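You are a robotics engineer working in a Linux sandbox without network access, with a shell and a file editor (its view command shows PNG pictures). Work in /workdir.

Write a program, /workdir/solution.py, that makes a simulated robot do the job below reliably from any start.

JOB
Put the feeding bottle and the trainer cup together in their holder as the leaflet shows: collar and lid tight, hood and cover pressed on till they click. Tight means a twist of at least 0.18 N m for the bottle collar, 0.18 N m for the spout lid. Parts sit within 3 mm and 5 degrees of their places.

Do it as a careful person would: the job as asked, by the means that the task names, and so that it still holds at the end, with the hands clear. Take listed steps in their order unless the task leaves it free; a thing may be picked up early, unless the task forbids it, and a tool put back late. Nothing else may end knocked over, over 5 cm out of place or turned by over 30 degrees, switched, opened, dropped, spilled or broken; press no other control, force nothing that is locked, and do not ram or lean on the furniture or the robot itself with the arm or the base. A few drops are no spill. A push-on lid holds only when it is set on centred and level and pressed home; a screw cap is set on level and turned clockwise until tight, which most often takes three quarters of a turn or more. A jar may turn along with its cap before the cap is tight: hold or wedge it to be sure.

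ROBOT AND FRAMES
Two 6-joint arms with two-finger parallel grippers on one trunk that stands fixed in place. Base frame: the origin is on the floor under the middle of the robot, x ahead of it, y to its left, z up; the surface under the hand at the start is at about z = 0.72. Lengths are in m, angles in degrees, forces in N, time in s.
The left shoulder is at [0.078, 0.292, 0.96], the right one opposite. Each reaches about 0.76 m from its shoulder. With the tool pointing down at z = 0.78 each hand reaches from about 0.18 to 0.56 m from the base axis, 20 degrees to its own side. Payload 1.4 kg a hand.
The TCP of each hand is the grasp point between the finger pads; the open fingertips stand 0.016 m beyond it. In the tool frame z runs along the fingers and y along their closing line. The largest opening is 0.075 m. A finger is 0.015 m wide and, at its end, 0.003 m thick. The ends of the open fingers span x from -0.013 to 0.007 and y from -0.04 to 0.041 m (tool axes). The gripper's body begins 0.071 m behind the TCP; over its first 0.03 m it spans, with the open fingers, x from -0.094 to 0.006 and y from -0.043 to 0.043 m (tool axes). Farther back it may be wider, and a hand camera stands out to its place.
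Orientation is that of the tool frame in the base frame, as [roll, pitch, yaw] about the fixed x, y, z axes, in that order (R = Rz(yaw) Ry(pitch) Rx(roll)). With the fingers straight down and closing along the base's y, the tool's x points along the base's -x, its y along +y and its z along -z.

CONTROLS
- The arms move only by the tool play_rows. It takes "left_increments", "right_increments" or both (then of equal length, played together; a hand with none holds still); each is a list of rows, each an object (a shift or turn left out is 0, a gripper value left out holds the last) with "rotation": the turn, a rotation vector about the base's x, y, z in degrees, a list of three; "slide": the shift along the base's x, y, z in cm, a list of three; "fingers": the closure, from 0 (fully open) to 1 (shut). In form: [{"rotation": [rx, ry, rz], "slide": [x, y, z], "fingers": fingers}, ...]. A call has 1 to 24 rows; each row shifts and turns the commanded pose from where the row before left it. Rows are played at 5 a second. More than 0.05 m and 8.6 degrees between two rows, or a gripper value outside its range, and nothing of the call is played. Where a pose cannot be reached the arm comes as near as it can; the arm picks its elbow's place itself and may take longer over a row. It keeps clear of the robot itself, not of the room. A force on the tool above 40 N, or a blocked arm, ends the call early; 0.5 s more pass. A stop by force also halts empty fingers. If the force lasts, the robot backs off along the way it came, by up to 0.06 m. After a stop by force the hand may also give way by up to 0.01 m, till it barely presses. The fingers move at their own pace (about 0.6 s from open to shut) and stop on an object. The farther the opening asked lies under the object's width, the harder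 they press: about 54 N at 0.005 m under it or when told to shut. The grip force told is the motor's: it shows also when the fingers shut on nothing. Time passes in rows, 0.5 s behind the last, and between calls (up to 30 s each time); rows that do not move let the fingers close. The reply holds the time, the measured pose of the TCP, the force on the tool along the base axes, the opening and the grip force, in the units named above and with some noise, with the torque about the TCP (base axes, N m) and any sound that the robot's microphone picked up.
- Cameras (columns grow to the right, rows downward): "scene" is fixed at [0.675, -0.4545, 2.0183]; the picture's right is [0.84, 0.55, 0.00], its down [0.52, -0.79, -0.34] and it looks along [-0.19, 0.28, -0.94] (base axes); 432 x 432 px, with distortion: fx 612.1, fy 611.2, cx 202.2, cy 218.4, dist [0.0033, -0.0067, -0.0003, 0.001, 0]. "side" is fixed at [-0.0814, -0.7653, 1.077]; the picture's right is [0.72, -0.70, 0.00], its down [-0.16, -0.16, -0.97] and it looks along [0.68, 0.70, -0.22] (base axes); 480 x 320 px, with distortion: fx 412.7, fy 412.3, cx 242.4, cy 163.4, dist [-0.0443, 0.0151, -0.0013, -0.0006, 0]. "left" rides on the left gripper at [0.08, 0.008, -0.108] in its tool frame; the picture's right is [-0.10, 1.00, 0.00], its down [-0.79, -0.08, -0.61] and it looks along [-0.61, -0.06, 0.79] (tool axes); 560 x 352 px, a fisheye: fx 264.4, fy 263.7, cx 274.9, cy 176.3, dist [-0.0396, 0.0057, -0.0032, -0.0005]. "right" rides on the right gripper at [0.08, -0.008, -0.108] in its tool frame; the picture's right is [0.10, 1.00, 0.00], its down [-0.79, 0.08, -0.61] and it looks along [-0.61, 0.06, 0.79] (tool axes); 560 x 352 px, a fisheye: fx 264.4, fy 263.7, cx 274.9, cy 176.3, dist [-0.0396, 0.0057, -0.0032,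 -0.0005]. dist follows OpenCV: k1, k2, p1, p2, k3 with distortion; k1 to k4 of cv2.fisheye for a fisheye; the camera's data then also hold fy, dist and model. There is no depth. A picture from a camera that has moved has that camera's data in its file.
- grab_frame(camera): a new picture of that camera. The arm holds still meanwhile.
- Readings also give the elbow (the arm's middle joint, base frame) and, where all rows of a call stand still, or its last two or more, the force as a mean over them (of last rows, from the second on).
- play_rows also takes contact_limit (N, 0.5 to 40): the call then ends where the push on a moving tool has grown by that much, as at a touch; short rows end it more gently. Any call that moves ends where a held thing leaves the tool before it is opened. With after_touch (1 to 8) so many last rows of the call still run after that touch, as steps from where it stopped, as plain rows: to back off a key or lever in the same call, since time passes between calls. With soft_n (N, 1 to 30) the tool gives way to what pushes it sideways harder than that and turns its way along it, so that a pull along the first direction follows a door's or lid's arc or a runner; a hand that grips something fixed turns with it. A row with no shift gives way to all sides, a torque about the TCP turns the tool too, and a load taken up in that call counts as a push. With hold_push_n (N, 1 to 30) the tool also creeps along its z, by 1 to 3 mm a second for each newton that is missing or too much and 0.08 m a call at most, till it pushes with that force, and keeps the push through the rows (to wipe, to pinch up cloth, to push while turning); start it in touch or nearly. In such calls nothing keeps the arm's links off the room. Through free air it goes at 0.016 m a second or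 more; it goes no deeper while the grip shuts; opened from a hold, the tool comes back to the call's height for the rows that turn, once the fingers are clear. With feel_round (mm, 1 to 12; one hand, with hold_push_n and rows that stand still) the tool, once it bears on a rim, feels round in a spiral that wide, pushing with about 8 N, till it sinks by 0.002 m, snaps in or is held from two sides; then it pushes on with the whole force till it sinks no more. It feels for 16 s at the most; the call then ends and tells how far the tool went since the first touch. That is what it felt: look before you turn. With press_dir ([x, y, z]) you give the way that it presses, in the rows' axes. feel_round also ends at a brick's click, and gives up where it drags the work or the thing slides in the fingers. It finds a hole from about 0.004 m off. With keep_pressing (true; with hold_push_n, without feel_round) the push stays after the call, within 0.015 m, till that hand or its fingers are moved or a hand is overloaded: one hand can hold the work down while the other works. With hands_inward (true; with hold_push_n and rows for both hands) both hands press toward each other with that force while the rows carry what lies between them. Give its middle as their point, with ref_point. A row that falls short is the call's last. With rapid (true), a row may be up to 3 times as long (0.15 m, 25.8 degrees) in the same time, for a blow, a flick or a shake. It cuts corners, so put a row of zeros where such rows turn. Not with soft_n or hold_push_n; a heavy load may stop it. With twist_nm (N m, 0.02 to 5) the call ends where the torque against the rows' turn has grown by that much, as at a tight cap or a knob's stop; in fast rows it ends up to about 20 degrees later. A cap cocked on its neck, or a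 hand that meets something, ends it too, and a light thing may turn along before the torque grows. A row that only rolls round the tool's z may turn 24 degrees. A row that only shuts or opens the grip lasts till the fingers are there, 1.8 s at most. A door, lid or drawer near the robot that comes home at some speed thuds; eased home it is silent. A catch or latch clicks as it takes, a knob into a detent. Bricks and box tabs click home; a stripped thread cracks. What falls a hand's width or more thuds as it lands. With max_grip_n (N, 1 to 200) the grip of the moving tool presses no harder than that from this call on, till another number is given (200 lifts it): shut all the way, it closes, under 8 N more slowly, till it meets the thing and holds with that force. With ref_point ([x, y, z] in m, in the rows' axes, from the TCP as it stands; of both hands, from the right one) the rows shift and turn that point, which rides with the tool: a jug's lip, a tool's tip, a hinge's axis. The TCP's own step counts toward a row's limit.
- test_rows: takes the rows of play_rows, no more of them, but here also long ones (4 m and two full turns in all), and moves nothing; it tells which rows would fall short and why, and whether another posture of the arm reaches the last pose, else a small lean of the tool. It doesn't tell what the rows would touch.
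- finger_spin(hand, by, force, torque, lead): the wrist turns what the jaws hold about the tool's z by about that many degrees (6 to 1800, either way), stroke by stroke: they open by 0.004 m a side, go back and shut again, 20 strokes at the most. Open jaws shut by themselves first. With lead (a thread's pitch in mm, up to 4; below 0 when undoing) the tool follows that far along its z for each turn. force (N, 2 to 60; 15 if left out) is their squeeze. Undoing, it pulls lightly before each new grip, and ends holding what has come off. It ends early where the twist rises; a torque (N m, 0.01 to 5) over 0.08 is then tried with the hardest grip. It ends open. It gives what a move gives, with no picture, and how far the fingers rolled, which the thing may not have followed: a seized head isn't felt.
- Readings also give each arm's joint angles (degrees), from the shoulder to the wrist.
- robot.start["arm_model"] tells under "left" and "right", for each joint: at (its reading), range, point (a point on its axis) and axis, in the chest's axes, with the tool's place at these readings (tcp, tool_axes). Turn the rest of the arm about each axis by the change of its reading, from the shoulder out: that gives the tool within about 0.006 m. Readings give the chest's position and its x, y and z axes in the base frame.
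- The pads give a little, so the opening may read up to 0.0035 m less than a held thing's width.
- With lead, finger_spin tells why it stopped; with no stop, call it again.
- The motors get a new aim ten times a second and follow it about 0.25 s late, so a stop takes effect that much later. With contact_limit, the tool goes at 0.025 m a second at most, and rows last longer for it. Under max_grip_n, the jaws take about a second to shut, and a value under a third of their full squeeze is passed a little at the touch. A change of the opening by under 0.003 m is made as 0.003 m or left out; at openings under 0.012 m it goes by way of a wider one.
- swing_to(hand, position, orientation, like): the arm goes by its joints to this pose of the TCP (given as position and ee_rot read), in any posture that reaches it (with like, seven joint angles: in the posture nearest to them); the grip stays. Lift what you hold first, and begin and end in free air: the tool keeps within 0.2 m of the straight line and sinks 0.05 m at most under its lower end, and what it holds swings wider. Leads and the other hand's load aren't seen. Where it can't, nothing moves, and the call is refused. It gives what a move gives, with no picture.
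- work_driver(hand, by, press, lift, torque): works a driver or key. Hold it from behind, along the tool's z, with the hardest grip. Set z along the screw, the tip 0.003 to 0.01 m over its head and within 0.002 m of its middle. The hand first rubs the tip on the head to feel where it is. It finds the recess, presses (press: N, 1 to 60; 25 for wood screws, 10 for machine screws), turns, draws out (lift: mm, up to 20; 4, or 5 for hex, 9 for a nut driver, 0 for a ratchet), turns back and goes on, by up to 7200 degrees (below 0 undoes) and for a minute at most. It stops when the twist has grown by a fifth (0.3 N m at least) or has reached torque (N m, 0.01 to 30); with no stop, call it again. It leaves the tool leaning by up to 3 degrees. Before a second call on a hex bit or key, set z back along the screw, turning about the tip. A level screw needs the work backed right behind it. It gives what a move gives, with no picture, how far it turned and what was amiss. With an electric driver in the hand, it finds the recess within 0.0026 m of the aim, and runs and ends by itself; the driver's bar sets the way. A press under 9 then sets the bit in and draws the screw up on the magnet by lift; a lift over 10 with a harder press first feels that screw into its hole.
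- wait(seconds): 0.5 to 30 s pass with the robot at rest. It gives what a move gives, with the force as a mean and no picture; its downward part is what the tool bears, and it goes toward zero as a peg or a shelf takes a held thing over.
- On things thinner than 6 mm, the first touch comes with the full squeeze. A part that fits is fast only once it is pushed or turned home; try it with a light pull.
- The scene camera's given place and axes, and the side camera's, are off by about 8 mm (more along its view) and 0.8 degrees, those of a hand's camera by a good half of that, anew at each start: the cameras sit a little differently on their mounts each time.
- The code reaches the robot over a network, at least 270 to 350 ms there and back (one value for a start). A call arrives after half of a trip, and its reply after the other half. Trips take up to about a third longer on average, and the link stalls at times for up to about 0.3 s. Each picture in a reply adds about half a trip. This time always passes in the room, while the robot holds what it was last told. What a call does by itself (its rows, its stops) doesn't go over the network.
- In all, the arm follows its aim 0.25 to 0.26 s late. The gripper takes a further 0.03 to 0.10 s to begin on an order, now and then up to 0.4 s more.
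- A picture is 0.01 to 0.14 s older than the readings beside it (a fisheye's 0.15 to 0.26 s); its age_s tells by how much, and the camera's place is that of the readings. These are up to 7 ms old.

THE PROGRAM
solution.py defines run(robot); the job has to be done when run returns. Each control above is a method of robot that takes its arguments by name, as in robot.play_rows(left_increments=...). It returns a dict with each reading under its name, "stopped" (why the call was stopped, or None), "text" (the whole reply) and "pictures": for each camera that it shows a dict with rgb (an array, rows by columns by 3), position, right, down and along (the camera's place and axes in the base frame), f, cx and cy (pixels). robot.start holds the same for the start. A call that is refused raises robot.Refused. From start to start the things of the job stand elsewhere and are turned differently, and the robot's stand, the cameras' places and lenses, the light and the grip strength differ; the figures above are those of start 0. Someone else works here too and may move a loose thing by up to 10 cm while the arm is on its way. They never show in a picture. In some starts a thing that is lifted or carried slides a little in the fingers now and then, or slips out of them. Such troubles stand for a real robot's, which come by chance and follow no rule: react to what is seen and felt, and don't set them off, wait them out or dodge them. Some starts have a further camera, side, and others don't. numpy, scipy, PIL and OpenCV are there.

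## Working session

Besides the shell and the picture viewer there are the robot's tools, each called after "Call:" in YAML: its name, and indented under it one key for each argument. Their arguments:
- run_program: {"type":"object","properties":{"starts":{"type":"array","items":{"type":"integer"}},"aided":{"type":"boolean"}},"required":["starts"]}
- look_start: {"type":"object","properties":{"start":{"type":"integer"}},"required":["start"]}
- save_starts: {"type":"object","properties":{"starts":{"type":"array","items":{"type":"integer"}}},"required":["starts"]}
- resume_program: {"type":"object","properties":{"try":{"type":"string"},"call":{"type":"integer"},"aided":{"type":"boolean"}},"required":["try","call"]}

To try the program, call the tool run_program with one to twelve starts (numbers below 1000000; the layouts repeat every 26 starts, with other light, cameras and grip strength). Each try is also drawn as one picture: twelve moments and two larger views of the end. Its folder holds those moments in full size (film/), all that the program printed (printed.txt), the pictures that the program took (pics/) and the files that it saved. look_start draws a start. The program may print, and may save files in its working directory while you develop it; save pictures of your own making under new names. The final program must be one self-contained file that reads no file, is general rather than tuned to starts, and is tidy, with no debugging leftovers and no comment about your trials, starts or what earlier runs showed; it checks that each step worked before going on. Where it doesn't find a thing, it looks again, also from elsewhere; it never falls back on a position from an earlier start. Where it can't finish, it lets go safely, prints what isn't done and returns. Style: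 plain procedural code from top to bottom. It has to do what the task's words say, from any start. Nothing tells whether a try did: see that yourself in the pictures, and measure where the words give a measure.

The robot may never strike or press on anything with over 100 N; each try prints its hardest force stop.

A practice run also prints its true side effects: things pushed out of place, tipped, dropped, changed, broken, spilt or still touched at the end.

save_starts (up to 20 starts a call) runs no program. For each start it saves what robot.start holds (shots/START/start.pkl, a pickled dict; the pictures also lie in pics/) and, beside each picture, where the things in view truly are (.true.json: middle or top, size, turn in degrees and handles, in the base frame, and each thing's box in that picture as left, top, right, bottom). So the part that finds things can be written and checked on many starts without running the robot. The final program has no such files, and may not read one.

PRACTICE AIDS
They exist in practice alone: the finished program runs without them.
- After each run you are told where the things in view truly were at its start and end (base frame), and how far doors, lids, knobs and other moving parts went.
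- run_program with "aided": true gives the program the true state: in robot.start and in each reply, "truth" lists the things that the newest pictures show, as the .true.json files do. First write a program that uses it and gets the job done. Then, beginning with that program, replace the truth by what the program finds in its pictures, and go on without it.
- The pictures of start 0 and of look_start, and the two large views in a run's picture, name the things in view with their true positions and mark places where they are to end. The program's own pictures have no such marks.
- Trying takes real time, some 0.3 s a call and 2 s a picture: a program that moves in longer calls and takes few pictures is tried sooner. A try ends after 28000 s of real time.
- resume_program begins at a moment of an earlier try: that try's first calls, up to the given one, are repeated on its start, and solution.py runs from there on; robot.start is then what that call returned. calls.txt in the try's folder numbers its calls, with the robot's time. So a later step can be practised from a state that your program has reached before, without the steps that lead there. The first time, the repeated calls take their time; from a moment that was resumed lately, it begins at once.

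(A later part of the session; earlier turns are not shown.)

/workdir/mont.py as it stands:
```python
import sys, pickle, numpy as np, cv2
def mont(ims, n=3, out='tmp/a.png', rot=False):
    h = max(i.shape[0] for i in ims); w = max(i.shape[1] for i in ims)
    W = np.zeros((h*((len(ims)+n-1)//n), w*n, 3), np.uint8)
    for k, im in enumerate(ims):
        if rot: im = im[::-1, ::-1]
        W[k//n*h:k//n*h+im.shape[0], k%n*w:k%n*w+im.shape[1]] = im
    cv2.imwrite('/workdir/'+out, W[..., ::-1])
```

```bash
cd /workdir && cat src/e_motion.py
```

```text
# ---------------------------------------------------------------- moving the hands

FULL_OPENING, EMPTY_OPENING = 0.075, 0.001
FINGERTIP = np.array([0.004, 0.0, 0.016])
DEAD_BAND = np.radians([0.15, 0.8, 0.5, 0.38, 0.35, 0.34])      # how far a joint's command leads before the joint moves
STIFFNESS = np.array([80.0, 80.0, 80.0, 10.0, 10.0, 10.0])       # N m for each radian
POSTURE = np.radians([10, 35, 85, 35, 90, 0])
SIDE = dict(left=1, right=-1)
OTHER = dict(left="right", right="left")


class Trouble(Exception):
    """A step did not work."""


def play(hand, commands, opening=None, pressing=False, **options):
    """Plays rows that lead through the commanded poses. They may end early while pressing, or where the grip goes slack."""
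    state, rows = NOW[hand], []
    for before, after in zip([state["command"]] + commands, commands):
        step = step_between(before, after)
        count = int(max(np.linalg.norm(step[:3]) / 0.045, np.linalg.norm(step[3:]) / np.radians(8))) + 1
        rows += [dict(slide=(100 * step[:3] / count).tolist(), rotation=np.degrees(step[3:] / count).tolist()) for _ in range(count)]
    if opening is not None:
        rows[0]["fingers"] = float(np.clip(1 - opening / FULL_OPENING, 0, 1))
    for first in range(0, len(rows), 24):
        try:
            reply = note(NOW["robot"].play_rows(**{hand + "_increments": rows[first:first + 24]}, **options))
        except NOW["robot"].Refused as refusal:
            raise Trouble(f"a move of the {hand} hand was refused: {refusal}")
        if reply["stopped"] or "reach" in reply["text"]:
            state["command"] = state["read"]
            if pressing or "left the tool" in str(reply["stopped"]):
                return reply
            raise Trouble(f"the {hand} hand was stopped: {reply['stopped'] or 'out of reach'}")
    state["command"] = commands[-1]
    return reply


def reading_for(hand, T, angles):
    """What the tool reads when it is truly at T, in about this posture."""
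    return nudged(T, -tool_error(hand, bend_slope(hand, angles)))


def pose_with(hand, angles):
    """Where the tool truly is at these joint angles."""
    return nudged(forward(hand, angles)[0], tool_error(hand, bend_slope(hand, angles)))


def joints_for(hand, T, angles=POSTURE, margin=4):
    """The joint angles with which the tool is truly at T, or as near as it comes."""
    for _ in range(2):
        angles = joints_near(hand, reading_for(hand, T, angles), angles, margin, 8)
    return angles


def lead_of(hand):
    """How far each joint's command is ahead of the joint."""
    return joints_near(hand, NOW[hand]["command"], NOW[hand]["angles"], rounds=6) - NOW[hand]["angles"]


def strain_for(hand, angles, push):
    """How far the soft joints' commands must lie beyond the joints for this downward push (N)."""
    return -push * forward(hand, angles)[1][2] / STIFFNESS


def follow(hand, path, push=0.0, **options):
    """Leads the tool through true poses. Each joint's command runs ahead by what its friction and the push take."""
    angles, lead, commands = NOW[hand]["angles"], np.clip(lead_of(hand), -DEAD_BAND, DEAD_BAND), []
    for T, force in zip(path, np.broadcast_to(push, len(path))):
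        goal = joints_for(hand, T, angles)
        angles, lead = goal, np.clip(lead + 4 * (goal - angles), -DEAD_BAND, DEAD_BAND)
        commands.append(forward(hand, angles + lead + strain_for(hand, angles, force))[0])
    return play(hand, commands, **options)


def ease_off(hand):
    """Takes all push off the tool, which stays where it is."""
    step = step_between(NOW[hand]["command"], NOW[hand]["read"])
    play(hand, [nudged(NOW[hand]["command"], share * step) for share in (0.25, 0.5, 0.75, 1)])


def distance(A, B):
    return np.linalg.norm(LEVER * step_between(A, B))


def line_to(hand, target, pace=0.025):
    here = pose_of(hand)
    step = step_between(here, target)
    count = int(max(np.linalg.norm(step[:3]) / pace, np.linalg.norm(step[3:]) / np.radians(5))) + 1
    return [nudged(here, share * step) for share in np.arange(1, count + 1) / count]


def glide(hand, target, pace=0.025):
    """One straight move to a true pose of the tool."""
    return follow(hand, line_to(hand, target, pace))


def sweep(hand, path, opening=None):
    """A move through free air. What the joints fall short of its end shows where their commands truly are."""
    follow(hand, path, opening=opening)
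    angles = NOW[hand]["angles"]
    short = joints_for(hand, path[-1], angles) - angles
    NOW[hand]["command"] = forward(hand, angles + lead_of(hand) - np.clip(0.5 * short, -0.5 * DEAD_BAND, 0.5 * DEAD_BAND))[0]


def settle(hand, target, tolerance=0.001, tries=4):
    """Moves and corrects till the tool is at the target, more exactly sideways than in height."""
    for _ in range(tries):
        miss = step_between(pose_of(hand), target)
        if np.linalg.norm(miss[:3] * (1, 1, 0.5)) < tolerance and np.linalg.norm(miss[3:]) < 20 * tolerance:
            return
        sweep(hand, line_to(hand, target, 0.006))
    if np.linalg.norm(pose_of(hand)[:3, 3] - target[:3, 3]) > 0.008:
        raise Trouble(f"the {hand} hand does not get to its place")


def lower(hand, target):
    """Lowers the tool step by step to the target, or till what it holds stands on something."""
    for T in line_to(hand, target, 0.008):
        sweep(hand, [T])
        if pose_of(hand)[2, 3] > T[2, 3] + 0.006:
            ease_off(hand)
            return


def set_fingers(hand, opening, force=200):
    return play(hand, [NOW[hand]["command"]] * 3, opening, max_grip_n=force)


def tool_pose(tip, yaw, tilt):
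    """The tool with its fingertips at a point, tilted away from the robot's side and turned about the vertical."""
    R = yaw_turn(yaw) @ turn(np.radians([0, -tilt, 0])) @ DOWN
    return pose(tip - R @ FINGERTIP, R)


def tool_yaw(T):
    return np.degrees(np.arctan2(-T[0, 1], T[1, 1]))


def swung(T, centre, degrees):
    """T turned about the vertical through the centre."""
    return pose(centre, yaw_turn(degrees)) @ pose(-centre) @ T


def bearing_from(hand, point):
    return np.degrees(np.arctan2(*(point - ARMS[hand]["points"][0])[1::-1]))


def reachable(hand, T, push=0.0, margin=7):
    """Whether the arm can take its tool to this true pose, and push down there without its command running too far ahead."""
    angles = joints_for(hand, T, margin=margin)
    low, high = ARMS[hand]["range"].T + np.radians([[3], [-3]])
    strained = angles + strain_for(hand, angles, push)
    ahead = np.linalg.norm(forward(hand, strained)[0][:3, 3] - forward(hand, angles)[0][:3, 3])
    return distance(pose_with(hand, angles), T) < 0.0015 and (low < strained).all() and (strained < high).all() and ahead < 0.135


def carried_by(carrier):
    return [name for name in PARTS if name in KNOWN and CARRIER.get(name) == carrier]


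def with_load(name):
    """The thing and all that moves with it."""
    return [name] + [part for load in carried_by(name) for part in with_load(load)]


def obstacles(hand, ignored=()):
    """Points on all that the hand must keep clear of: things, the tray's posts and rim, the leaflet and the other hand."""
    names = KNOWN - set(ignored) - set(with_load(hand)) - {"tray"}
    points = [apply(pose_of(name), SURFACE[name]) for name in sorted(names)]
    if OTHER[hand] not in ignored:
        points.append(apply(pose_of(OTHER[hand]), surface_points(gripper_solids(NOW[OTHER[hand]]["opening"]) + WRIST)))
    if "tray" in KNOWN:
        points.append(apply(pose_of("tray"), np.r_[TRAY_RELIEF, LEAFLET]))
    return np.vstack(points)


def hand_solids(hand, opening=None):
    """The convex solids of a hand and of what it holds."""
    solids = gripper_solids(NOW[hand]["opening"] if opening is None else opening) + WRIST
    return solids + [block(1000 * apply(MEAN[name], SURFACE[name]), DARK) for name in carried_by(hand)]


def clearance(solids, T, points, floor=TRAY_TOP):
    """About the least distance between the solids, placed at T, and the points or the floor."""
    local = apply(inverse(T), points[np.linalg.norm(points - T[:3, 3], axis=1) < 0.3])
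    gaps = [apply(T, solid["corners"])[:, 2].min() - floor for solid in solids]
    for solid in solids:
        near = local[((local > solid["corners"].min(0) - 0.04) & (local < solid["corners"].max(0) + 0.04)).all(1)]
        gaps.append((near @ solid["planes"][:, :3].T + solid["planes"][:, 3]).max(1).min(initial=0.04))
    return min(gaps)


def travel(hand, target, opening=None):
    """Up, across at the lowest height that clears everything, and down to the target. A held jar gets room to slide down."""
    here, target = pose_of(hand), pose_with(hand, joints_for(hand, target))
    solids, points = hand_solids(hand), obstacles(hand)
    sag = 0.03 if {"bottle", "cup"} & set(carried_by(hand)) else 0
    lowest = min(here[2, 3], target[2, 3]) if KNOWN >= set(PARTS) else TRAY_TOP + 0.17
    for height in np.arange(lowest, 1.02, 0.012):
        first, last = (joints_for(hand, raised(T, max(0, height - T[2, 3]))) for T in (here, target))
        rows = int(max(distance(pose_with(hand, first), pose_with(hand, last)) / 0.025, abs(last - first).max() / np.radians(6))) + 1
        path = [pose_with(hand, angles) for angles in np.linspace(first, last, 2 * rows + 1)]
        if all(clearance(solids, raised(T, -sag), points) > 0.018 for T in path):
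            break
    for leg, (goal, nearness) in enumerate(((path[0], 0.004), (path[-1], 0.008), (target, 0.004))):
        for attempt in range(3):
            miss = step_between(pose_of(hand), goal)
            if np.linalg.norm(miss[:3]) < nearness and np.linalg.norm(miss[3:]) < 0.05:
                break
            sweep(hand, path[2::2] if (leg, attempt) == (1, 0) else line_to(hand, goal), opening if leg else None)
    if distance(pose_of(hand), target) > 0.025:
        raise Trouble(f"the {hand} hand does not get to its place")


def park(hand):
    """Takes the hand out of the way."""
    middle = pose_of("holder")[1, 3] if "holder" in KNOWN else 0.07 * SIDE[hand]
    target = tool_pose(np.array([0.33, middle + 0.35 * SIDE[hand], 0.94]), -42 * SIDE[hand], 22)
    if distance(pose_of(hand), target) > 0.025:
        travel(hand, target, FULL_OPENING)


def watch(hand, point, sinking):
    """Brings the idle hand to where its camera sees the point from the side, clear of the other hand as that sinks."""
    worker, solids, eye = OTHER[hand], hand_solids(hand, FULL_OPENING), MEAN[hand + " camera"][:3, 3]
    points = obstacles(hand)
    points = np.r_[points + 0.03 * UP, points, points - sinking * UP]
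    floor = TRAY_TOP + max([0.03] + [height_of(name) - 0.015 for name in loose_parts()])
    screens = placed_solids({name: (SHAPES[name], pose_of(name)) for name in KNOWN if np.linalg.norm(pose_of(name)[:2, 3] - point[:2]) > 0.03})
    apart = {yaw: abs(yaw - tool_yaw(pose_of(worker))) for yaw in -SIDE[hand] * np.arange(15, 96, 10)}
    views = [(abs(apart[yaw] - 75) / 25 + 20 * far + abs(tilt - 35) / 60, yaw, tilt, far)
             for yaw in apart if apart[yaw] > 38 for tilt in (20, 35, 48) for far in (0.22, 0.25, 0.28, 0.31, 0.35, 0.4)]
    for _, yaw, tilt, far in sorted(views):
        R, sight = tool_pose(point, yaw, tilt)[:3, :3], unit(FINGERTIP - eye)
        T = pose(point - R @ (eye + far * sight), R)
        rays = unit(point + np.array([[-0.025], [0], [0.025]]) * R[:, 1] - apply(T, eye))
        if cast(screens, apply(T, eye), rays).min() > far and clearance(solids, T, points, floor) > 0.028 and reachable(hand, T):
            return travel(hand, T, FULL_OPENING)
```

```bash
cd /workdir && sed -n 1,330p src/f_job.py
```

```text
# ---------------------------------------------------------------- looking round

SEARCH_ORDER = ["cup", "ring", "lid", "cover", "vent", "hood", "teat", "bottle", "collar"]
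VIEWS = [(-0.09, 0.11, 0), (-0.06, 0.17, -25), (-0.1, 0.04, 0), (-0.03, 0.28, -50), (-0.16, 0.22, 0)]


def inspect(hand, view, sought=None):
    """Looks over one side of the tray, forgets the parts that are gone from their places and searches for all unknown ones.
    The sought part may also be lying, or have dropped onto its seat."""
    x, y, yaw = view
    park(OTHER[hand])
    tray = pose_of("tray")
    travel(hand, tool_pose(apply(tray, (x, y * SIDE[hand], 0.21)), yaw_of(tray) + yaw * SIDE[hand], 15), FULL_OPENING)
    pic = take_picture(hand)
    if not NOW[hand].get("placed"):
        NOW[hand]["placed"] = find_tray(pic)
    if NOW[hand]["placed"]:
        missed = fit([pic], KNOWN | {hand})[1]
        if "holder" in missed:
            find_holder([pic])
        KNOWN.difference_update(name for name in missed & loose_parts() if level_distance(pose_of(name), pose_of(hand + " camera")) < 0.33)
        for name in SEARCH_ORDER:
            if name not in KNOWN:
                search(pic, name, *((LEANS[name], perches_of(name)) if name == sought else ()))
        fit([pic], KNOWN | {hand})


def survey():
    """Finds tray, holder and parts, and with them how far each hand is from its readings."""
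    for hand in HANDS:
        park(hand)
        pictures, parked = [NOW["robot"].start["pictures"][hand]], pose_of(hand)
        for degrees in (0, 20, -15, 35):
            travel(hand, swung(parked, parked[:3, 3], degrees * SIDE[hand]))
            pictures.append(take_picture(hand))
            if find_fingers(hand, pictures):
                break
        else:
            raise Trouble(f"the {hand} hand's camera does not see its fingers")
    find_tray(take_picture("scene"))
    for hand in HANDS:
        for number, view in enumerate(VIEWS):
            if number < 2 or not NOW[hand]["placed"]:
                inspect(hand, view)
        if not NOW[hand]["placed"]:
            raise Trouble(f"the {hand} hand's camera does not find the tray")


def examine(name):
    """Looks at a part closely from two sides, to tell how it stands or lies."""
    middle = apply(pose_of(name), SURFACE[name].mean(0))
    hand = "left" if middle[1] > pose_of("holder")[1, 3] else "right"
    park(OTHER[hand])
    solids, points, trials = hand_solids(hand, FULL_OPENING), obstacles(hand), []
    for yaw in bearing_from(hand, middle) + np.array([-30, 30]):
        views = [tool_pose(middle + yaw_turn(yaw) @ (-0.015, 0, height), yaw, 20) for height in np.arange(0.09, 0.22, 0.02)]
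        travel(hand, next((T for T in views if clearance(solids, T, points) > 0.03), views[-1]), FULL_OPENING)
        pic = take_picture(hand)
        forget(name)
        fit([pic], KNOWN | {hand})
        again = [(score + share, T, sigmas) for score, first, sigmas in trials for share, T in best_fit([pic], name, [first], sigmas) if share > 0.55]
        trials = again or candidates(pic, name, LEANS[name], perches_of(name))
        print('NOTE examine', name, [(round(s, 2), round(lean_of(T))) for s, T, _ in sorted(trials, key=lambda t: -t[0])[:6]])  # dev
        accept(name, trials)


def locate(name):
    """Looks from one place after another till the part is found."""
    hands = sorted(HANDS, key=lambda hand: -SIDE[hand] * (pose_of(name)[1, 3] - pose_of("tray")[1, 3]))
    for hand, view in [(hand, view) for views in (VIEWS[:2], VIEWS[2:]) for hand in hands for view in views]:
        if name not in KNOWN:
            inspect(hand, view, name)
            if name in KNOWN:
                examine(name)
    return name in KNOWN


# ---------------------------------------------------------------- taking a part to its seat

# For each part: what it goes on and where it comes to rest there; how far above that seat it is clear of everything (entry)
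# and where it has to be well centred (catch); the height of the fingertips on it, its width there and the grip force;
# how far it sinks when it is screwed or snapped on, and the push that this takes; for a close fit, how far to aim short
# because the sinking tool drifts away from the shoulder.
STEPS = dict(
    bottle=dict(base="holder", seat=(0, 0.052, 0.005), entry=0.018, catch=0.018, tips=0.082, width=0.052, force=25),
    vent=dict(base="bottle", seat=(0, 0, 0.0495), entry=0.079, catch=0.011, tips=0.0822, width=0.017, force=15),
    teat=dict(base="vent", seat=(0, 0, 0.0806), entry=0.009, catch=0.009, tips=0.0055, width=0.027, force=6, squeezed=0.025, drift=0.001),
    collar=dict(base="bottle", seat=(0, 0, 0.1215), entry=0.050, catch=0.011, tips=0.005, width=0.049, force=25, screw=0.004, push=26),
    hood=dict(base="collar", seat=(0, 0, 0.0204), entry=0.035, catch=0.005, tips=0.007, width=0.0476, force=18, snap=0.002, push=28),
    cup=dict(base="holder", seat=(0, -0.052, 0.005), entry=0.018, catch=0.018, tips=0.048, width=0.056, force=25),
    ring=dict(base="cup", seat=(0, 0, 0.068), entry=0.067, catch=0.022, tips=-0.004, width=0.0566, force=20, drift=0.0006),
    lid=dict(base="cup", seat=(0, 0, 0.076), entry=0.014, catch=0.014, tips=0.008, width=0.056, force=25, screw=0.004, push=22, drift=0.0004),
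    cover=dict(base="lid", seat=(0, 0, 0.0242), entry=0.025, catch=0.006, tips=0.007, width=0.0546, force=18, snap=0.002, push=26),
)
# A lying ring leaves no room for a grip across it, so it is pinched by its wall or else by a handle. A place for that is given by its
# distance from the ring's axis, its height and its slant. The tool may be turned and tilted there, and swung about the ring's axis.
PINCHES = dict(
    wall=dict(width=0.007, places=[(0.0255, 0.0025, 0), (0.0255, 0.0025, -90)], turns=(0, 180), tilts=range(-26, 55, 8), swings=range(0, 360, 6)),
    handle=dict(width=0.0096, places=[(0.052, -0.0086, 29), (0.0545, -0.021, -5), (0.05, -0.0345, -31)], turns=range(0, 360, 30),
                tilts=range(-178, 180, 10), swings=(90, 270)),
)
PUT_DOWN_TILTS = range(-38, 47, 4)
PUSHES = (6, 12, 18, 24, 30, 36, 42, 42)
TIGHT_TWIST = 0.21
IDLE_TWIST = (0.06, 0.15)      # on a loose cap the wrist's friction reads as a twist in this range
SEATED = set()
MISSED_GRASPS = []


def jar_of(name):
    return name if STEPS[name]["base"] == "holder" else jar_of(STEPS[name]["base"])


def seat_of(name, yaw=0.0):
    """The pose in which the part comes to rest."""
    return pose(apply(pose_of(STEPS[name]["base"]), STEPS[name]["seat"]), yaw_turn(yaw))


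def perches_of(name):
    """Poses of a part that has dropped onto its seat or is caught above it."""
    yaws = range(0, 180, 15) if name == "ring" else [0]
    return [raised(seat_of(name, yaw), height) for yaw in yaws for height in (0, STEPS[name]["catch"])]


def off_seat(name):
    """How far the part is from its seat, sideways and in height, and how far it leans against its base."""
    T = inverse(pose_of(STEPS[name]["base"])) @ pose_of(name)
    off = T[:3, 3] - STEPS[name]["seat"]
    return np.hypot(off[0], off[1]), off[2], lean_of(T)


def on_seat(name):
    sideways, height, lean = off_seat(name)
    socket_play = 0.0025 if STEPS[name]["base"] == "holder" else 0
    return sideways < 0.003 + socket_play and -0.004 - STEPS[name].get("screw", 0.001) < height < 0.003 and lean < 5


def width_of(name):
    return (PINCHES[NOW["pinch"]] if name == "ring" and NOW.get("pinch") else STEPS[name])["width"]


def opening_for(name):
    return min(FULL_OPENING, width_of(name) + (0.012 if width_of(name) < 0.02 else 0.02))


def grips_on(name, standing):
    """Poses of the tool in the part's frame, each with its cost, and the angles by which they may be swung about the part's axis."""
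    tips = STEPS[name]["tips"] * UP
    if standing:
        return [((tilt - 22) / 10, tool_pose(tips, 0, tilt)) for tilt in (22, 30, 38, 46, 54)], range(0, 360, 15)
    places, tilts, swings = [pose(tips + 0.0065 * UP)], range(-178, 180, 10), range(0, 360, 6)
    if NOW["pinch"]:
        places, turns, tilts, swings = (PINCHES[NOW["pinch"]][key] for key in ("places", "turns", "tilts", "swings"))
        places = [pose((0, out, up), turn(np.radians([slant, 0, 0])) @ yaw_turn(angle)) for out, up, slant in places for angle in turns]
    return [(abs(tilt - 22) / 20 + 6 * (1 - depth), place @ tool_pose(np.zeros(3), 0, tilt) @ pose(depth * (FINGERTIP - PADS)))
            for place in places for tilt in tilts for depth in (1, 0.65)], swings


def upright_grasp(name, yaw, tilt):
    return tool_pose(apply(pose_of(name), STEPS[name]["tips"] * UP), yaw, tilt)


def touches_only_pads(name, grip):
    points, gap = SURFACE[name], 0.002 if name == "ring" else 0.0004
    wide = points[np.hypot(points[:, 0], points[:, 1]) > STEPS[name]["width"] / 2 + 0.002]
    shut = width_of(name) + 0.008 * (NOW["pinch"] == "handle")
    return (clearance(PALM + WRIST, grip, points, -1) > 0.005 and clearance(gripper_solids(shut), grip, wide, -1) > gap
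            and clearance(gripper_solids(opening_for(name)), grip, points, -1) > gap)


def hold_cost(hand, T, solids, points, lift, push=0):
    """How awkward and cramped it is to have the tool at T and to lift it from there (inf if that cannot be done)."""
    awkward = abs(wrapped(tool_yaw(T) - bearing_from(hand, T[:3, 3])))
    if awkward > 112 or clearance(solids[:6], T, points, ground_at(T[:3, 3])) < 0.0015 or clearance(solids[6:], T, points) < 0.008:
        return np.inf
    room = clearance(solids, T, points, -1)
    if room < 0.002 or not (reachable(hand, T, 0.8 * push, 4) and reachable(hand, raised(T, lift), 0, 4)):
        return np.inf
    stretched = not (reachable(hand, T, push) and reachable(hand, raised(T, lift)))
    return awkward / 40 + 150 * max(0, 0.02 - room) + 6 * stretched + 1.2 * (not reachable(hand, raised(T, lift + 0.04)))


def best_seating(name, hand, grip):
    """The cost of seating the part with this grip on it, and the part's yaw that suits the hand best."""
    step, stack = STEPS[name], [part for part in with_load(jar_of(name)) if part != name]
    below = np.vstack([apply(pose_of(part), SURFACE[part]) for part in stack + ["holder"]])
    height = step["catch"] + 0.009 if NOW["pinch"] else 0
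    if abs(grip[2, 1]) > 0.5 or clearance(gripper_solids(width_of(name)) + WRIST, raised(seat_of(name), height) @ grip, below, -1) < -0.002:
        return np.inf, 0
    solids, points = gripper_solids(opening_for(name)) + WRIST, obstacles(hand, stack + [name, OTHER[hand]])
    lift, push = step["entry"] + 0.016 - height, step["push"] if "snap" in step else 0
    return min((hold_cost(hand, raised(seat_of(name, yaw), height) @ grip, solids, points, lift, push), yaw) for yaw in range(0, 360, 15))


def tipping(name, T):
    """How far a part in this pose is from coming to rest upright. A ring that is stood on one handle tends to fall on its top."""
    return lean_of(T) + 30 * (name == "ring") * abs(T[2, 0])


def detour_cost(name, grip):
    """The cost of putting a part down again: more if this grip leaves it upside down."""
    return 15 + 8 * all(tipping(name, tool_pose(np.zeros(3), 0, tilt) @ inverse(grip)) > 105 for tilt in PUT_DOWN_TILTS)


def best_grasp(name, standing):
    """The cost, the hand and the tool's pose of the best grasp on a part: best is one with which it can be seated at once."""
    part, (grips, swings) = pose_of(name), grips_on(name, standing)
    if standing:
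        part = pose(apply(part, STEPS[name]["tips"] * UP) - STEPS[name]["tips"] * UP, yaw_turn(yaw_of(part)))
    options = []
    for hand, (way, (cost, grip)), yaw in product(HANDS, enumerate(grips), swings):
        grasp = part @ swung(grip, np.zeros(3), yaw)
        if grasp[2, 2] < -0.5 and abs(grasp[2, 1]) < (0.8 if name == "ring" else 0.2):
            cost += 4 * abs(grasp[2, 1]) + (name == "ring") * abs(wrapped(yaw, 180)) / 45
            cost += 5 * max(0, -SIDE[hand] * (part[1, 3] - pose_of("holder")[1, 3]))
            options.append((cost + 3 * sum(distance(grasp, missed) < 0.05 for missed in MISSED_GRASPS), hand, way, grasp))
    best, seating = (np.inf, None, None), {}
    solids, points = gripper_solids(opening_for(name)) + WRIST, {hand: obstacles(hand, [name, OTHER[hand]]) for hand in HANDS}
    for cost, hand, way, grasp in sorted(options, key=lambda option: option[0]):
        if cost + seating.get((hand, way), 0) < best[0]:
            cost += hold_cost(hand, grasp, solids, points[hand], 0.05)
            if cost < best[0] and touches_only_pads(name, inverse(part) @ grasp):
                if (hand, way) not in seating:
                    seating[hand, way] = min(detour_cost(name, grips[way][1]), best_seating(name, hand, inverse(part) @ grasp)[0])
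                best = min(best, (cost + seating[hand, way], hand, grasp), key=lambda option: option[0])
    return best


def plan_grasp(name):
    """Chooses the hand and the tool's pose on a standing or lying part."""
    standing = lean_of(pose_of(name)) < 25
    for pinch in PINCHES if name == "ring" and not standing else [None]:
        NOW["pinch"] = pinch
        cost, hand, grasp = best_grasp(name, standing)
        if cost < np.inf:
            print(name, hand, pinch, 'yaw %.0f cost %.1f' % (tool_yaw(grasp), cost))  # dev
            return hand, grasp
    forget(name)
    raise Trouble(f"no hand can take the {name}")


def close_on(name, hand, force):
    """Shuts the fingers on the part. Unless it is a cap on its neck, it moves with the hand from now on."""
    set_fingers(hand, STEPS[name].get("squeezed", 0), force)
    if not max(EMPTY_OPENING, width_of(name) - 0.006) < NOW[hand]["opening"] < width_of(name) + 0.003:
        set_fingers(hand, opening_for(name))
        SEATED.discard(name)
        forget(name)
        raise Trouble(f"the fingers do not hold the {name}")
    if name not in SEATED:
        attach(name, hand, np.r_[0.0006, 0.003, 0.0004, np.radians([2, 1, 1])])
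        if not NOW["pinch"]:
            centre_in_fingers(name)


def see_in_hand(name, hand, slide=0.0, pivot=0.0, watched=True):
    """Finds how the part sits in the fingers, with the hand's own camera and, where that is watching, the other hand's.
    Returns all things that the pictures confirm."""
    for slide, pivot in ((slide, pivot), (3, 8)):
        if NOW[hand]["opening"] < EMPTY_OPENING:
            raise Trouble(f"the {name} has slipped out of the fingers")
        loosen(name, slide, pivot)
        seen = look(*[hand, OTHER[hand]][:1 + watched])
        if name in seen:
            return seen
    raise Trouble(f"the {name} is not seen in the fingers")


def height_to_clear(name, tool):
    """How far the tool has to rise till its fingertips are clear of the part."""
    return max(apply(pose_of(part), SURFACE[part])[:, 2].max() for part in with_load(name)) - apply(tool, FINGERTIP)[2] + 0.016


def take_hold(name, hand, grasp, force):
    """Brings the fingers round the part, looking at it on the way, and grips it. A lying part is approached along the fingers."""
    planned = pose_of(name)
    back, tips = UP if lean_of(planned) < 25 else -grasp[:3, 2], apply(inverse(planned) @ grasp, FINGERTIP)
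    above = (height_to_clear(name, grasp) + 0.004) / back[2]
    park(OTHER[hand])
    travel(hand, pose(above * back) @ grasp, opening_for(name))
    set_fingers(hand, opening_for(name))
    for heights in ((above, 0.008), (0,), ()):
        seen = look(hand) & ({name, jar_of(name)} if name in SEATED else {name})
        shift = apply(pose_of(name), tips) - apply(planned, tips)
        if np.linalg.norm(shift) > 0.012 or pose_of(name)[:3, 2] @ planned[:3, 2] < 0.96:
            raise Trouble(f"the {name} has been moved")
        if not seen:
            if name not in SEATED:
                forget(name)
            raise Trouble(f"the {name} is not where it was")
        for height in heights:
            settle(hand, pose(shift + height * back) @ grasp, min(0.0025, 0.001 + height / 5))
    close_on(name, hand, force)


def back_off(name, hand):
    glide(hand, raised(pose_of(hand), height_to_clear(name, pose_of(hand))), 0.01)


def leave(name, hand):
    """Lets go of a part that may come to rest in any way, so that it has to be found anew."""
    set_fingers(hand, opening_for(name))
    glide(hand, raised(pose_of(hand), 0.06), 0.01)
    forget(name)


def untidiness(name, T):
    """How badly a part that is put down in this pose lies for the next grasp. It should stand, else lie with its top to the robot
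    and its handles across. The vent tube has to lie."""
    return abs(tipping(name, T) - 80 * (name == "vent")) + 20 * T[0, 2] + 40 * (name == "ring") * abs(T[1, 1])


def put_down(name, hand):
    """Sets a held part on a free and roomy spot of the tray."""
    solids, points = hand_solids(hand, opening_for(name)), obstacles(hand, [OTHER[hand]])
    spots = apply(pose_of("tray"), [(x, y, 0.001) for x in np.arange(-0.065, 0.07, 0.026) for y in np.arange(-0.225, 0.23, 0.025)])
    spots = [spot for spot in spots if np.linalg.norm(points[:, :2] - spot[:2], axis=1).min() > 0.03]
    tall = points[points[:, 2] > TRAY_TOP + 0.01]
    crowding = [40 * max(0, 0.1 - np.linalg.norm(tall[:, :2] - spot[:2], axis=1).min()) + 4 * spot[0] for spot in spots]
    turns = [tool_pose(np.zeros(3), yaw, tilt) for yaw in range(-135, 136, 15) for tilt in PUT_DOWN_TILTS]
    for T in sorted(turns, key=lambda T: untidiness(name, T @ MEAN[name])):
        surface = apply(T @ MEAN[name], SURFACE[name])
        foot = np.r_[surface[:, :2].mean(0), surface[:, 2].min()]
        places = [pose(spot - foot) @ T for spot in spots]
        costs = [hold_cost(hand, place, solids[:-1], points, 0.03) + extra if clearance(solids[-1:], place, points, -1) > 0.01 else np.inf
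                 for place, extra in zip(places, crowding)]
        if min(costs, default=np.inf) < np.inf:
            park(OTHER[hand])
```

```bash
cd /workdir && sed -n 331,650p src/f_job.py
```

```text
            travel(hand, raised(places[np.argmin(costs)], 0.045))
            lower(hand, places[np.argmin(costs)])
            break
    else:
        raise Trouble(f"there is no room to put the {name} down")
    leave(name, hand)


def holding_pose(name, yaw, height):
    """Where the tool is when the part in it stands this high over its seat."""
    return raised(seat_of(name, yaw), height) @ inverse(MEAN[name])


def hover_over_seat(name, hand, yaw):
    """Carries the part over its seat, and brings the other hand's camera to watch from the side."""
    step = STEPS[name]
    for _ in range(3):
        seat = seat_of(name)
        park(OTHER[hand])
        travel(hand, holding_pose(name, yaw, step["entry"] + 0.014))
        watch(OTHER[hand], seat[:3, 3] + (step["catch"] + step["tips"] * (name == "vent")) * UP, step["entry"] + 0.014)
        if see_in_hand(name, hand, 2, 3) & set(with_load("holder")) and level_distance(seat, seat_of(name)) < 0.012:
            return
    raise Trouble(f"the seat of the {name} is not where it was")


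def set_on(name, hand, yaw):
    """Lowers the held part onto its seat. Short dips, the later ones a little to each side, show when it is well centred."""
    entry, catch = STEPS[name]["entry"], STEPS[name]["catch"]
    hover_over_seat(name, hand, yaw)
    if entry > catch:
        settle(hand, holding_pose(name, yaw, entry + 0.005), 0.002)
        settle(hand, holding_pose(name, yaw, catch + 0.012), 0.002)
        see_in_hand(name, hand, 1, 2)
    short = yaw_turn(tool_yaw(pose_of(hand))) @ (-STEPS[name].get("drift", 0), 0, 0)
    for dip in range(8):
        aside = pose(short + yaw_turn(144 * dip) @ (0.0008 * (dip > 1), 0, 0))
        if not reachable(hand, holding_pose(name, yaw, catch), margin=4):
            raise Trouble(f"the {name} has turned in the fingers")
        settle(hand, aside @ holding_pose(name, yaw, catch + 0.005), 0.001)
        see_in_hand(name, hand)
        settle(hand, aside @ holding_pose(name, yaw, catch + 0.003), 0.0006, 5)
        glide(hand, aside @ holding_pose(name, yaw, catch - 0.005), 0.002)
        see_in_hand(name, hand, 1, 5)
        _, height, lean = off_seat(name)
        print('dip %.1f %.1f' % (1000 * (height - catch), lean))  # dev
        if height < catch - 0.002 and lean < 5:
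            break
        glide(hand, raised(pose_of(hand), 0.009), 0.003)
    else:
        raise Trouble(f"the {name} does not go on")
    glide(hand, holding_pose(name, yaw, 0.006 if name == "ring" else -0.002), 0.002)
    see_in_hand(name, hand, 1, 3)
    print('down', np.array(off_seat(name)) * (1000, 1000, 1))  # dev


def slip_on(name, hand, yaw):
    """The finger inside a pinched ring cannot pass the neck, so the ring is let go well centred just over it."""
    hover_over_seat(name, hand, yaw)
    for height, tolerance in ((0.03, 0.002), (0.012, 0.001), (0.009, 0.0006)):
        settle(hand, holding_pose(name, yaw, STEPS[name]["catch"] + height), tolerance, 5)
        see_in_hand(name, hand)
    leave(name, hand)


def press_home(name, hand):
    """Pushes harder and harder till the click is heard."""
    set_fingers(hand, 0, 30)
    T = pose_of(hand)
    for push in PUSHES:
        if not NOW["clicked"]:
            follow(hand, [T] * 3, np.linspace(push - 4, push, 3), pressing=True)
    if not NOW["clicked"]:
        raise Trouble(f"the {name} does not click")
    SEATED.add(name)


def rest_on_base(name):
    """From now on the part moves with its base, and is expected on its seat."""
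    step = STEPS[name]
    attach(name, step["base"], spread(2, 6, 4, 1))
    seat = np.subtract(step["seat"], step.get("snap", 0) * UP)
    sigmas = spread(2, 0.5, 0.3, 0) if step["base"] == "holder" else spread(1, 2, 1.5, 0)
    impose(name, np.eye(6)[:5], np.r_[seat - MEAN[name][:3, 3], np.cross(MEAN[name][:3, 2], UP)[:2]], sigmas[:5])


def release(name, hand):
    ease_off(hand)
    set_fingers(hand, opening_for(name))
    rest_on_base(name)
    doubt(jar_of(name), spread(0.7, 0, 0, 0))
    back_off(name, hand)
    if name not in look(hand, OTHER[hand]) and name not in SEATED:
        forget(name)
        raise Trouble(f"the {name} is not seen on its seat")
    print('rest', np.array(off_seat(name)) * (1000, 1000, 1))  # dev
    if not on_seat(name):
        raise Trouble(f"the {name} does not sit right")


def bring(name):
    """Takes the part from wherever it is to its seat. If the first grip does not allow that, it is only stood up."""
    if on_seat(name) and "snap" not in STEPS[name]:
        rest_on_base(name)
        return SEATED.add(name)
    hand, grasp = plan_grasp(name)
    MISSED_GRASPS.append(grasp)
    take_hold(name, hand, grasp, STEPS[name]["force"])
    MISSED_GRASPS.pop()
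    see_in_hand(name, hand, watched=False)
    glide(hand, raised(pose_of(hand), 0.045 if name == "vent" else 0.02), 0.008)
    see_in_hand(name, hand, watched=False)
    cost, yaw = best_seating(name, hand, inverse(MEAN[name]))
    if cost == np.inf:
        return put_down(name, hand)
    if NOW["pinch"]:
        return slip_on(name, hand, yaw)
    NOW["clicked"] = False
    set_on(name, hand, yaw)
    if "snap" in STEPS[name]:
        press_home(name, hand)
    release(name, hand)
    SEATED.add(name)


# ---------------------------------------------------------------- screwing

def plan_turning(name):
    """The hand and tilt that can turn the cap far in one stroke and push on it, with the tool's lowest and highest yaw."""
    solids, options = gripper_solids(opening_for(name)) + WRIST, []
    for hand in HANDS:
        points = obstacles(hand, with_load(jar_of(name)) + [OTHER[hand]])
        detour = 60 * level_distance(pose_of(hand), pose_of(name))
        for tilt in (22, 26, 30, 38):
            free = []
            for yaw in bearing_from(hand, pose_of(name)[:3, 3]) + np.arange(-65, 66, 5):
                grasp = upright_grasp(name, yaw, tilt)
                free = free + [yaw] if reachable(hand, grasp, STEPS[name]["push"]) and clearance(solids, grasp, points) > 0.012 else []
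                if len(free) > 10:
                    options.append((2 * tilt + detour - 5 * len(free), hand, tilt, free[0], free[-1]))
    if not options:
        raise Trouble(f"no hand can turn the {name}")
    print('turning', min(options)[1:])  # dev
    return min(options)[1:]


def open_on_cap(name, hand):
    """Lets go of a cap that is on its neck, and looks where it and its jar are now."""
    ease_off(hand)
    set_fingers(hand, opening_for(name))
    doubt("holder", spread(0.5, 0, 0, 0.5))
    doubt(jar_of(name), spread(1.5, 0, 0, 0))
    sunk = np.clip(-off_seat(name)[1], 0, STEPS[name]["screw"])
    believe(name, pose(STEPS[name]["seat"] - sunk * UP), spread(0.6, 1.5, 0.7, 0))
    if name == "lid":
        doubt("ring", spread(0.3, 0.3, 0.3, 40))
    if not look(hand) & {name, jar_of(name)}:
        raise Trouble(f"the {name} is not seen between the fingers")


def swing_round(name, hand, tilt, yaw):
    """Swings the open fingers round the cap to this yaw."""
    start = tool_yaw(pose_of(hand))
    follow(hand, [upright_grasp(name, between, tilt) for between in np.linspace(start, yaw, int(abs(yaw - start) / 6) + 2)[1:]])


def regrip(name, hand, tilt, yaw):
    swing_round(name, hand, tilt, yaw)
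    look(hand)
    settle(hand, upright_grasp(name, yaw, tilt), 0.001)
    close_on(name, hand, 200)


def turn_cap(name, hand, by):
    T, centre = pose_of(hand), pose_of(name)[:3, 3]
    follow(hand, [swung(T, centre, a) for a in np.linspace(0, by, int(abs(by) / 6) + 2)], 4)
    return swung(T, centre, by)


def handles_off():
    """The angle between the ring's handles and the holder's length."""
    return wrapped(yaw_of(pose_of("ring")) - yaw_of(pose_of("holder")) - 90, 180)


def align_handles(hand, tilt, low, high):
    """Turns the closed cup in its socket till the handles lie along the holder."""
    for _ in range(6):
        print('handles off', handles_off())  # dev
        if abs(handles_off()) < 2:
            return
        by = -np.clip(handles_off(), low - high, high - low)
        regrip("lid", hand, tilt, (low + high - by) / 2)
        turn_cap("lid", hand, by)
        open_on_cap("lid", hand)
    raise Trouble("the handles do not lie along the holder")


def screw_tight(name):
    """Turns the cap stroke by stroke. At each stroke's end a firm push wedges the jar in its socket and the twist is read."""
    (hand, tilt, low, high), push = plan_turning(name), STEPS[name]["push"]
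    easy = np.clip(bearing_from(hand, pose_of(name)[:3, 3]) + 20, low + 20, high)
    take_hold(name, hand, upright_grasp(name, easy, tilt), 200)
    turn_cap(name, hand, low - easy)
    open_on_cap(name, hand)
    strokes = []
    for _ in range(18):
        regrip(name, hand, tilt, high)
        T, centre = turn_cap(name, hand, low - high + 36), pose_of(name)[:3, 3]
        follow(hand, [T] * 4, np.linspace(10, push, 4))
        twists = [follow(hand, [swung(T, centre, -first - a) for a in (3, 6, 9, 12)], push)[hand + "_torque"][2] for first in (0, 12, 24)]
        print('twists', twists)  # dev
        open_on_cap(name, hand)
        strokes.append(np.mean(twists))
        twist = strokes[-1] - max(IDLE_TWIST[0], np.median([stroke for stroke in strokes if stroke < IDLE_TWIST[1]] or 0))
        if twist > TIGHT_TWIST:
            print(f"The {name} is tight at a twist of {twist:.2f} N m.")
            break
    else:
        raise Trouble(f"the {name} does not get tight")
    if name == "lid":
        align_handles(hand, tilt, low, high)
    swing_round(name, hand, tilt, easy)
    back_off(name, hand)
    look(hand)
    print('rest', np.array(off_seat(name)) * (1000, 1000, 1))  # dev
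    if not on_seat(name) or off_seat(name)[1] > -0.3 * STEPS[name]["screw"]:
        raise Trouble(f"the {name} has not gone down its thread")


# ---------------------------------------------------------------- the job

def let_go(name):
    """After a mishap: puts down what a hand still holds, opens the fingers and takes both hands away."""
    for hand in sorted(HANDS, key=lambda hand: level_distance(pose_of(hand), pose_of(name))):
        ease_off(hand)
        if name in SEATED:
            set_fingers(hand, opening_for(name))
        elif CARRIER.get(name) == hand and NOW[hand]["opening"] > EMPTY_OPENING:
            put_down(name, hand)
        elif CARRIER.get(name) == hand:
            forget(name)
    if name in CARRIER and name not in SEATED:
        attach(name, None, spread(0.5, 0.5, 0.5, 0))
    for hand in sorted(HANDS, key=lambda hand: level_distance(pose_of(hand), pose_of("holder"))):
        park(hand)


def give_up(hand):
    """The last resort: lowers what the hand holds till it stands on something, opens the fingers and takes them away."""
    for name in carried_by(hand):
        lower(hand, raised(pose_of(hand), TABLE - apply(pose_of(name), SURFACE[name])[:, 2].min()))
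        forget(name)
    ease_off(hand)
    set_fingers(hand, FULL_OPENING)
    glide(hand, raised(pose_of(hand), 0.08), 0.01)
    park(hand)


def fit_part(name):
    """Seats and fastens one part, beginning anew after a mishap. True if that is done."""
    mishap = False
    for _ in range(10):
        try:
            if mishap:
                let_go(name)
                mishap = False
            if name not in SEATED:
                if not locate(name):
                    print(f"The {name} is not to be found.")
                    return False
                bring(name)
            if name in SEATED:
                if "screw" in STEPS[name]:
                    screw_tight(name)
                return True
        except Trouble as trouble:
            print(f"Trouble: {trouble}.")
            mishap = True
    let_go(name)
    return False


def look_over():
    """Looks at bottle and cup from both sides. Returns the parts that are not as the leaflet shows."""
    for name in PARTS:
        doubt(name, spread(0.5, 0.5, 0.5, 3))
    seen = set()
    for hand in HANDS:
        park(OTHER[hand])
        travel(hand, tool_pose(apply(pose_of("holder"), (-0.09, 0.1 * SIDE[hand], 0.19)), -25 * SIDE[hand], 25), FULL_OPENING)
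        seen |= look(hand)
    amiss = [name for name in PARTS if not on_seat(name) or name in ("hood", "cover") and name not in seen]
    print('NOTE final', [n for n in PARTS if n not in seen], amiss, round(handles_off(), 1))  # dev
    return amiss or (["ring"] if abs(handles_off()) > 3.2 else [])


def run(robot):
    start_belief(robot)
    SEATED.clear()
    MISSED_GRASPS.clear()
    to_do = list(PARTS)
    try:
        survey()
        while to_do and fit_part(to_do[0]):
            to_do.pop(0)
        to_do = to_do or look_over()
        if to_do == ["ring"] and fit_part("lid"):
            to_do = look_over()
        for hand in sorted(HANDS, key=lambda hand: level_distance(pose_of(hand), pose_of("holder"))):
            park(hand)
    except Trouble as trouble:
        print(f"Giving up: {trouble}.")
        for hand in HANDS:
            with suppress(Trouble):
                give_up(hand)
    print("Not done: " + ", ".join(to_do) + "." if to_do else "The bottle and the cup are put together.")
```

```bash
cd /workdir && cat s12.py && cat dr.sh && grep -n "BAD" runs/038_start1063/printed.txt | head -20 | cut -c1-220; cat devlib.py
```

```text
# the ring is dropped on its way to the cup, several times
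class Dropped(Exception): pass
_hover = hover_over_seat; LEFT = [8]; RNG = np.random.default_rng(1)
def hover_over_seat(name, hand, yaw):
    if name == 'ring' and LEFT[0]:
        LEFT[0] -= 1
        target = holding_pose(name, yaw, STEPS[name]['entry'] + 0.014)
        park(OTHER[hand])
        travel(hand, raised(pose_of(hand), max(0, target[2, 3] - pose_of(hand)[2, 3])))
        share = RNG.uniform(0.1, 0.95)
        here = pose_of(hand); step = step_between(here, target)
        travel(hand, nudged(here, share * step))
        follow(hand, line_to(hand, nudged(here, min(1, share + 0.25) * step), 0.02), opening=opening_for(name))
        forget(name)
        for k in HANDS: park(k)
        take_picture('scene'); t = DEV['truth'][TN[name]]
        print('DROP', NOW['pinch'], '%.2f' % share, 1000 * np.subtract(t['centre'], DEV['truth']['twin holder']['centre']), 'yaw', t.get('yaw'), 'tilt', t.get('tilt'), t['n'] == DEV['n'])
        raise Dropped
    return _hover(name, hand, yaw)
def script():
    global RNG
    RNG = np.random.default_rng(int(time.time()))
    SEATED.update(PARTS[:6]); print('FIT True')
    while True:
        try:
            print('FIT ring', fit_part('ring')); break
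        except Dropped:
            pass
    for hand in HANDS: park(hand)
for r in "$@"; do echo "--- $r"; sed -n '/^FIT True/,$p' runs/$r/printed.txt | grep "^DROP\|^Trouble\|^ring\|^FIT\|^NOTE exam\|not to be\|== .* put_down\|Traceback\|Error" | sed 's/np.float64//g' | cut -c1-110 | uniq -c; done
366: #657 fit l cup true[ -1. -53.   5.] yaw-106.0 tilt0 err[-0.4  1.3  0. ] lean0.1 | BAD ['bottle', 'collar', 'hood']
367: #657 fit l ring true[-25.  185.   34.5] yaw-94.0 tilt60 err[ 0.8 -0.3  1.6] lean60.9 | cup true[ -1. -53.   5.] yaw-106.0 tilt0 err[-0.5  1.3  0. ] lean0.1 | BAD ['bottle', 'collar', 'hood']
373: #661 fit l cup true[ -1. -53.   5.] yaw-106.0 tilt0 err[-0.5  1.2  0. ] lean0.1 | BAD ['bottle', 'collar', 'hood']
416: #697 fit r cup true[  0. -53.   5.] yaw-106.0 tilt0 err[-0.8  0.3 -0. ] lean0.1 | BAD ['bottle', 'collar', 'hood']
417: #697 fit r cup true[  0. -53.   5.] yaw-106.0 tilt0 err[-0.7  0.2 -0. ] lean0.1 | BAD ['bottle', 'collar', 'hood']
419: #699 fit r cup true[  0. -53.   5.] yaw-106.0 tilt0 err[-0.4  0.2 -0. ] lean0.1 | BAD ['bottle', 'collar', 'hood']
420: #699 fit r cup true[  0. -53.   5.] yaw-106.0 tilt0 err[-0.3  0.2 -0. ] lean0.1 | BAD ['bottle', 'collar', 'hood']
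424: #703 fit l cup true[  0. -53.   5.] yaw-106.0 tilt0 err[-0.3  0.1 -0. ] lean0.1 | BAD ['bottle', 'collar', 'hood']
425: #703 fit l ring true[ -4.  -38.   47.5] yaw-163.0 tilt75 err[ 0.6 -0.4  0.6] lean76.1 | cup true[  0. -53.   5.] yaw-106.0 tilt0 err[-0.3  0.1 -0. ] lean0.1 | BAD ['bottle', 'collar', 'hood']
429: #706 fit r cup true[  0. -53.   5.] yaw-106.0 tilt0 err[-0.3  0.2  0. ] lean0.1 | BAD ['bottle', 'collar', 'hood']
433: #709 fit r cup true[  0. -53.   5.] yaw-106.0 tilt0 err[-0.2  0.2  0. ] lean0.1 | BAD ['bottle', 'collar', 'hood']
439: #714 fit l cup true[  0. -53.   5.] yaw-106.0 tilt0 err[-0.2  0.2  0. ] lean0.1 | BAD ['bottle', 'collar', 'hood']
440: #714 fit l ring true[ -4.  -38.   47.5] yaw-163.0 tilt75 err[-8.7 15.  19.5] lean160.3 | cup true[  0. -53.   5.] yaw-106.0 tilt0 err[-0.2  0.2  0. ] lean0.1 | BAD ['bottle', 'collar', 'hood']
444: #717 fit r cup true[  0. -53.   5.] yaw-106.0 tilt0 err[-0.2  0.2  0. ] lean0.1 | BAD ['bottle', 'collar', 'hood']
448: #720 fit r cup true[  0. -53.   5.] yaw-106.0 tilt0 err[-0.1  0.2  0. ] lean0.1 | BAD ['bottle', 'collar', 'hood']
453: #724 fit r cup true[  0. -53.   5.] yaw-106.0 tilt0 err[-0.1  0.2  0.1] lean0.1 | BAD ['bottle', 'collar', 'hood']
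454: #724 fit r ring true[ -4.  -38.   47.5] yaw-163.0 tilt75 err[-3.  -1.1  8.1] lean76.3 | cup true[  0. -53.   5.] yaw-106.0 tilt0 err[-0.1  0.2  0.1] lean0.1 | BAD ['bottle', 'collar', 'hood']
457: #726 fit r cup true[  0. -53.   5.] yaw-106.0 tilt0 err[-0.1  0.2  0.1] lean0.1 | BAD ['bottle', 'collar', 'hood']
460: #728 fit r cup true[  0. -53.   5.] yaw-106.0 tilt0 err[-0.1  0.2  0.1] lean0.1 | BAD ['bottle', 'collar', 'hood']
467: #732 fit r cup true[  0. -53.   5.] yaw-106.0 tilt0 err[-0.1  0.2  0.1] lean0.1 | BAD ['bottle', 'collar', 'hood']
import glob, pickle, zlib, sys, re, json, time
for f in sorted(glob.glob('/workdir/src/[a-z]_*.py')): exec(compile(open(f).read(), f, 'exec'))
STATE=None; TRACE=[]
exec(open('/workdir/dev.py').read())
np.set_printoptions(suppress=True, linewidth=220, precision=2)
from mont import mont
def load_run(run):
    return pickle.load(open((glob.glob(f'/workdir/runs/{run}/log.pkl') or glob.glob(f'/workdir/runs/{run}*/log.pkl'))[0], 'rb'))
def pic_at(L, n):
    e = next(e for e in L['looks'] if e['n'] == n)
    return prepare(dict(e['pic'], rgb=cv2.imdecode(e['png'], 1), name=e['cam']))
def overlay(pic, k=2):
    im = cv2.resize(pic['rgb'], None, fx=k, fy=k, interpolation=cv2.INTER_CUBIC)
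    cam = pose_of(pic['name']+' camera'); th = scene_things(pic['name'])
    e = expected_edges(pic, cam, th, [n for n in th if n not in HANDS or n == pic['name']])
    if len(e['points']):
        uv, n, g = edge_geometry(pic, cam, e)
        for p, c in zip(uv, e['contrast']):
            q = (p+.5)*k-.5
            cv2.circle(im, (int(q[0]*16), int(q[1]*16)), 14, (255,0,0) if np.linalg.norm(c) > .12 else (255,255,0), -1, cv2.LINE_AA, 4)
    return im
def crop(im, pic, name, k, half=70):
    uv = (project(pic, apply(inverse(pose_of(pic['name']+' camera')), apply(pose_of(name), (0,0,CENTRE.get(name,0)))))*k).astype(int)
    im = np.pad(im, ((half*k,)*2, (half*k,)*2, (0,0)))
    uv = np.clip(uv, 0, np.array(im.shape[1::-1])-2*half*k)
    return im[uv[1]:uv[1]+2*half*k, uv[0]:uv[0]+2*half*k]
```

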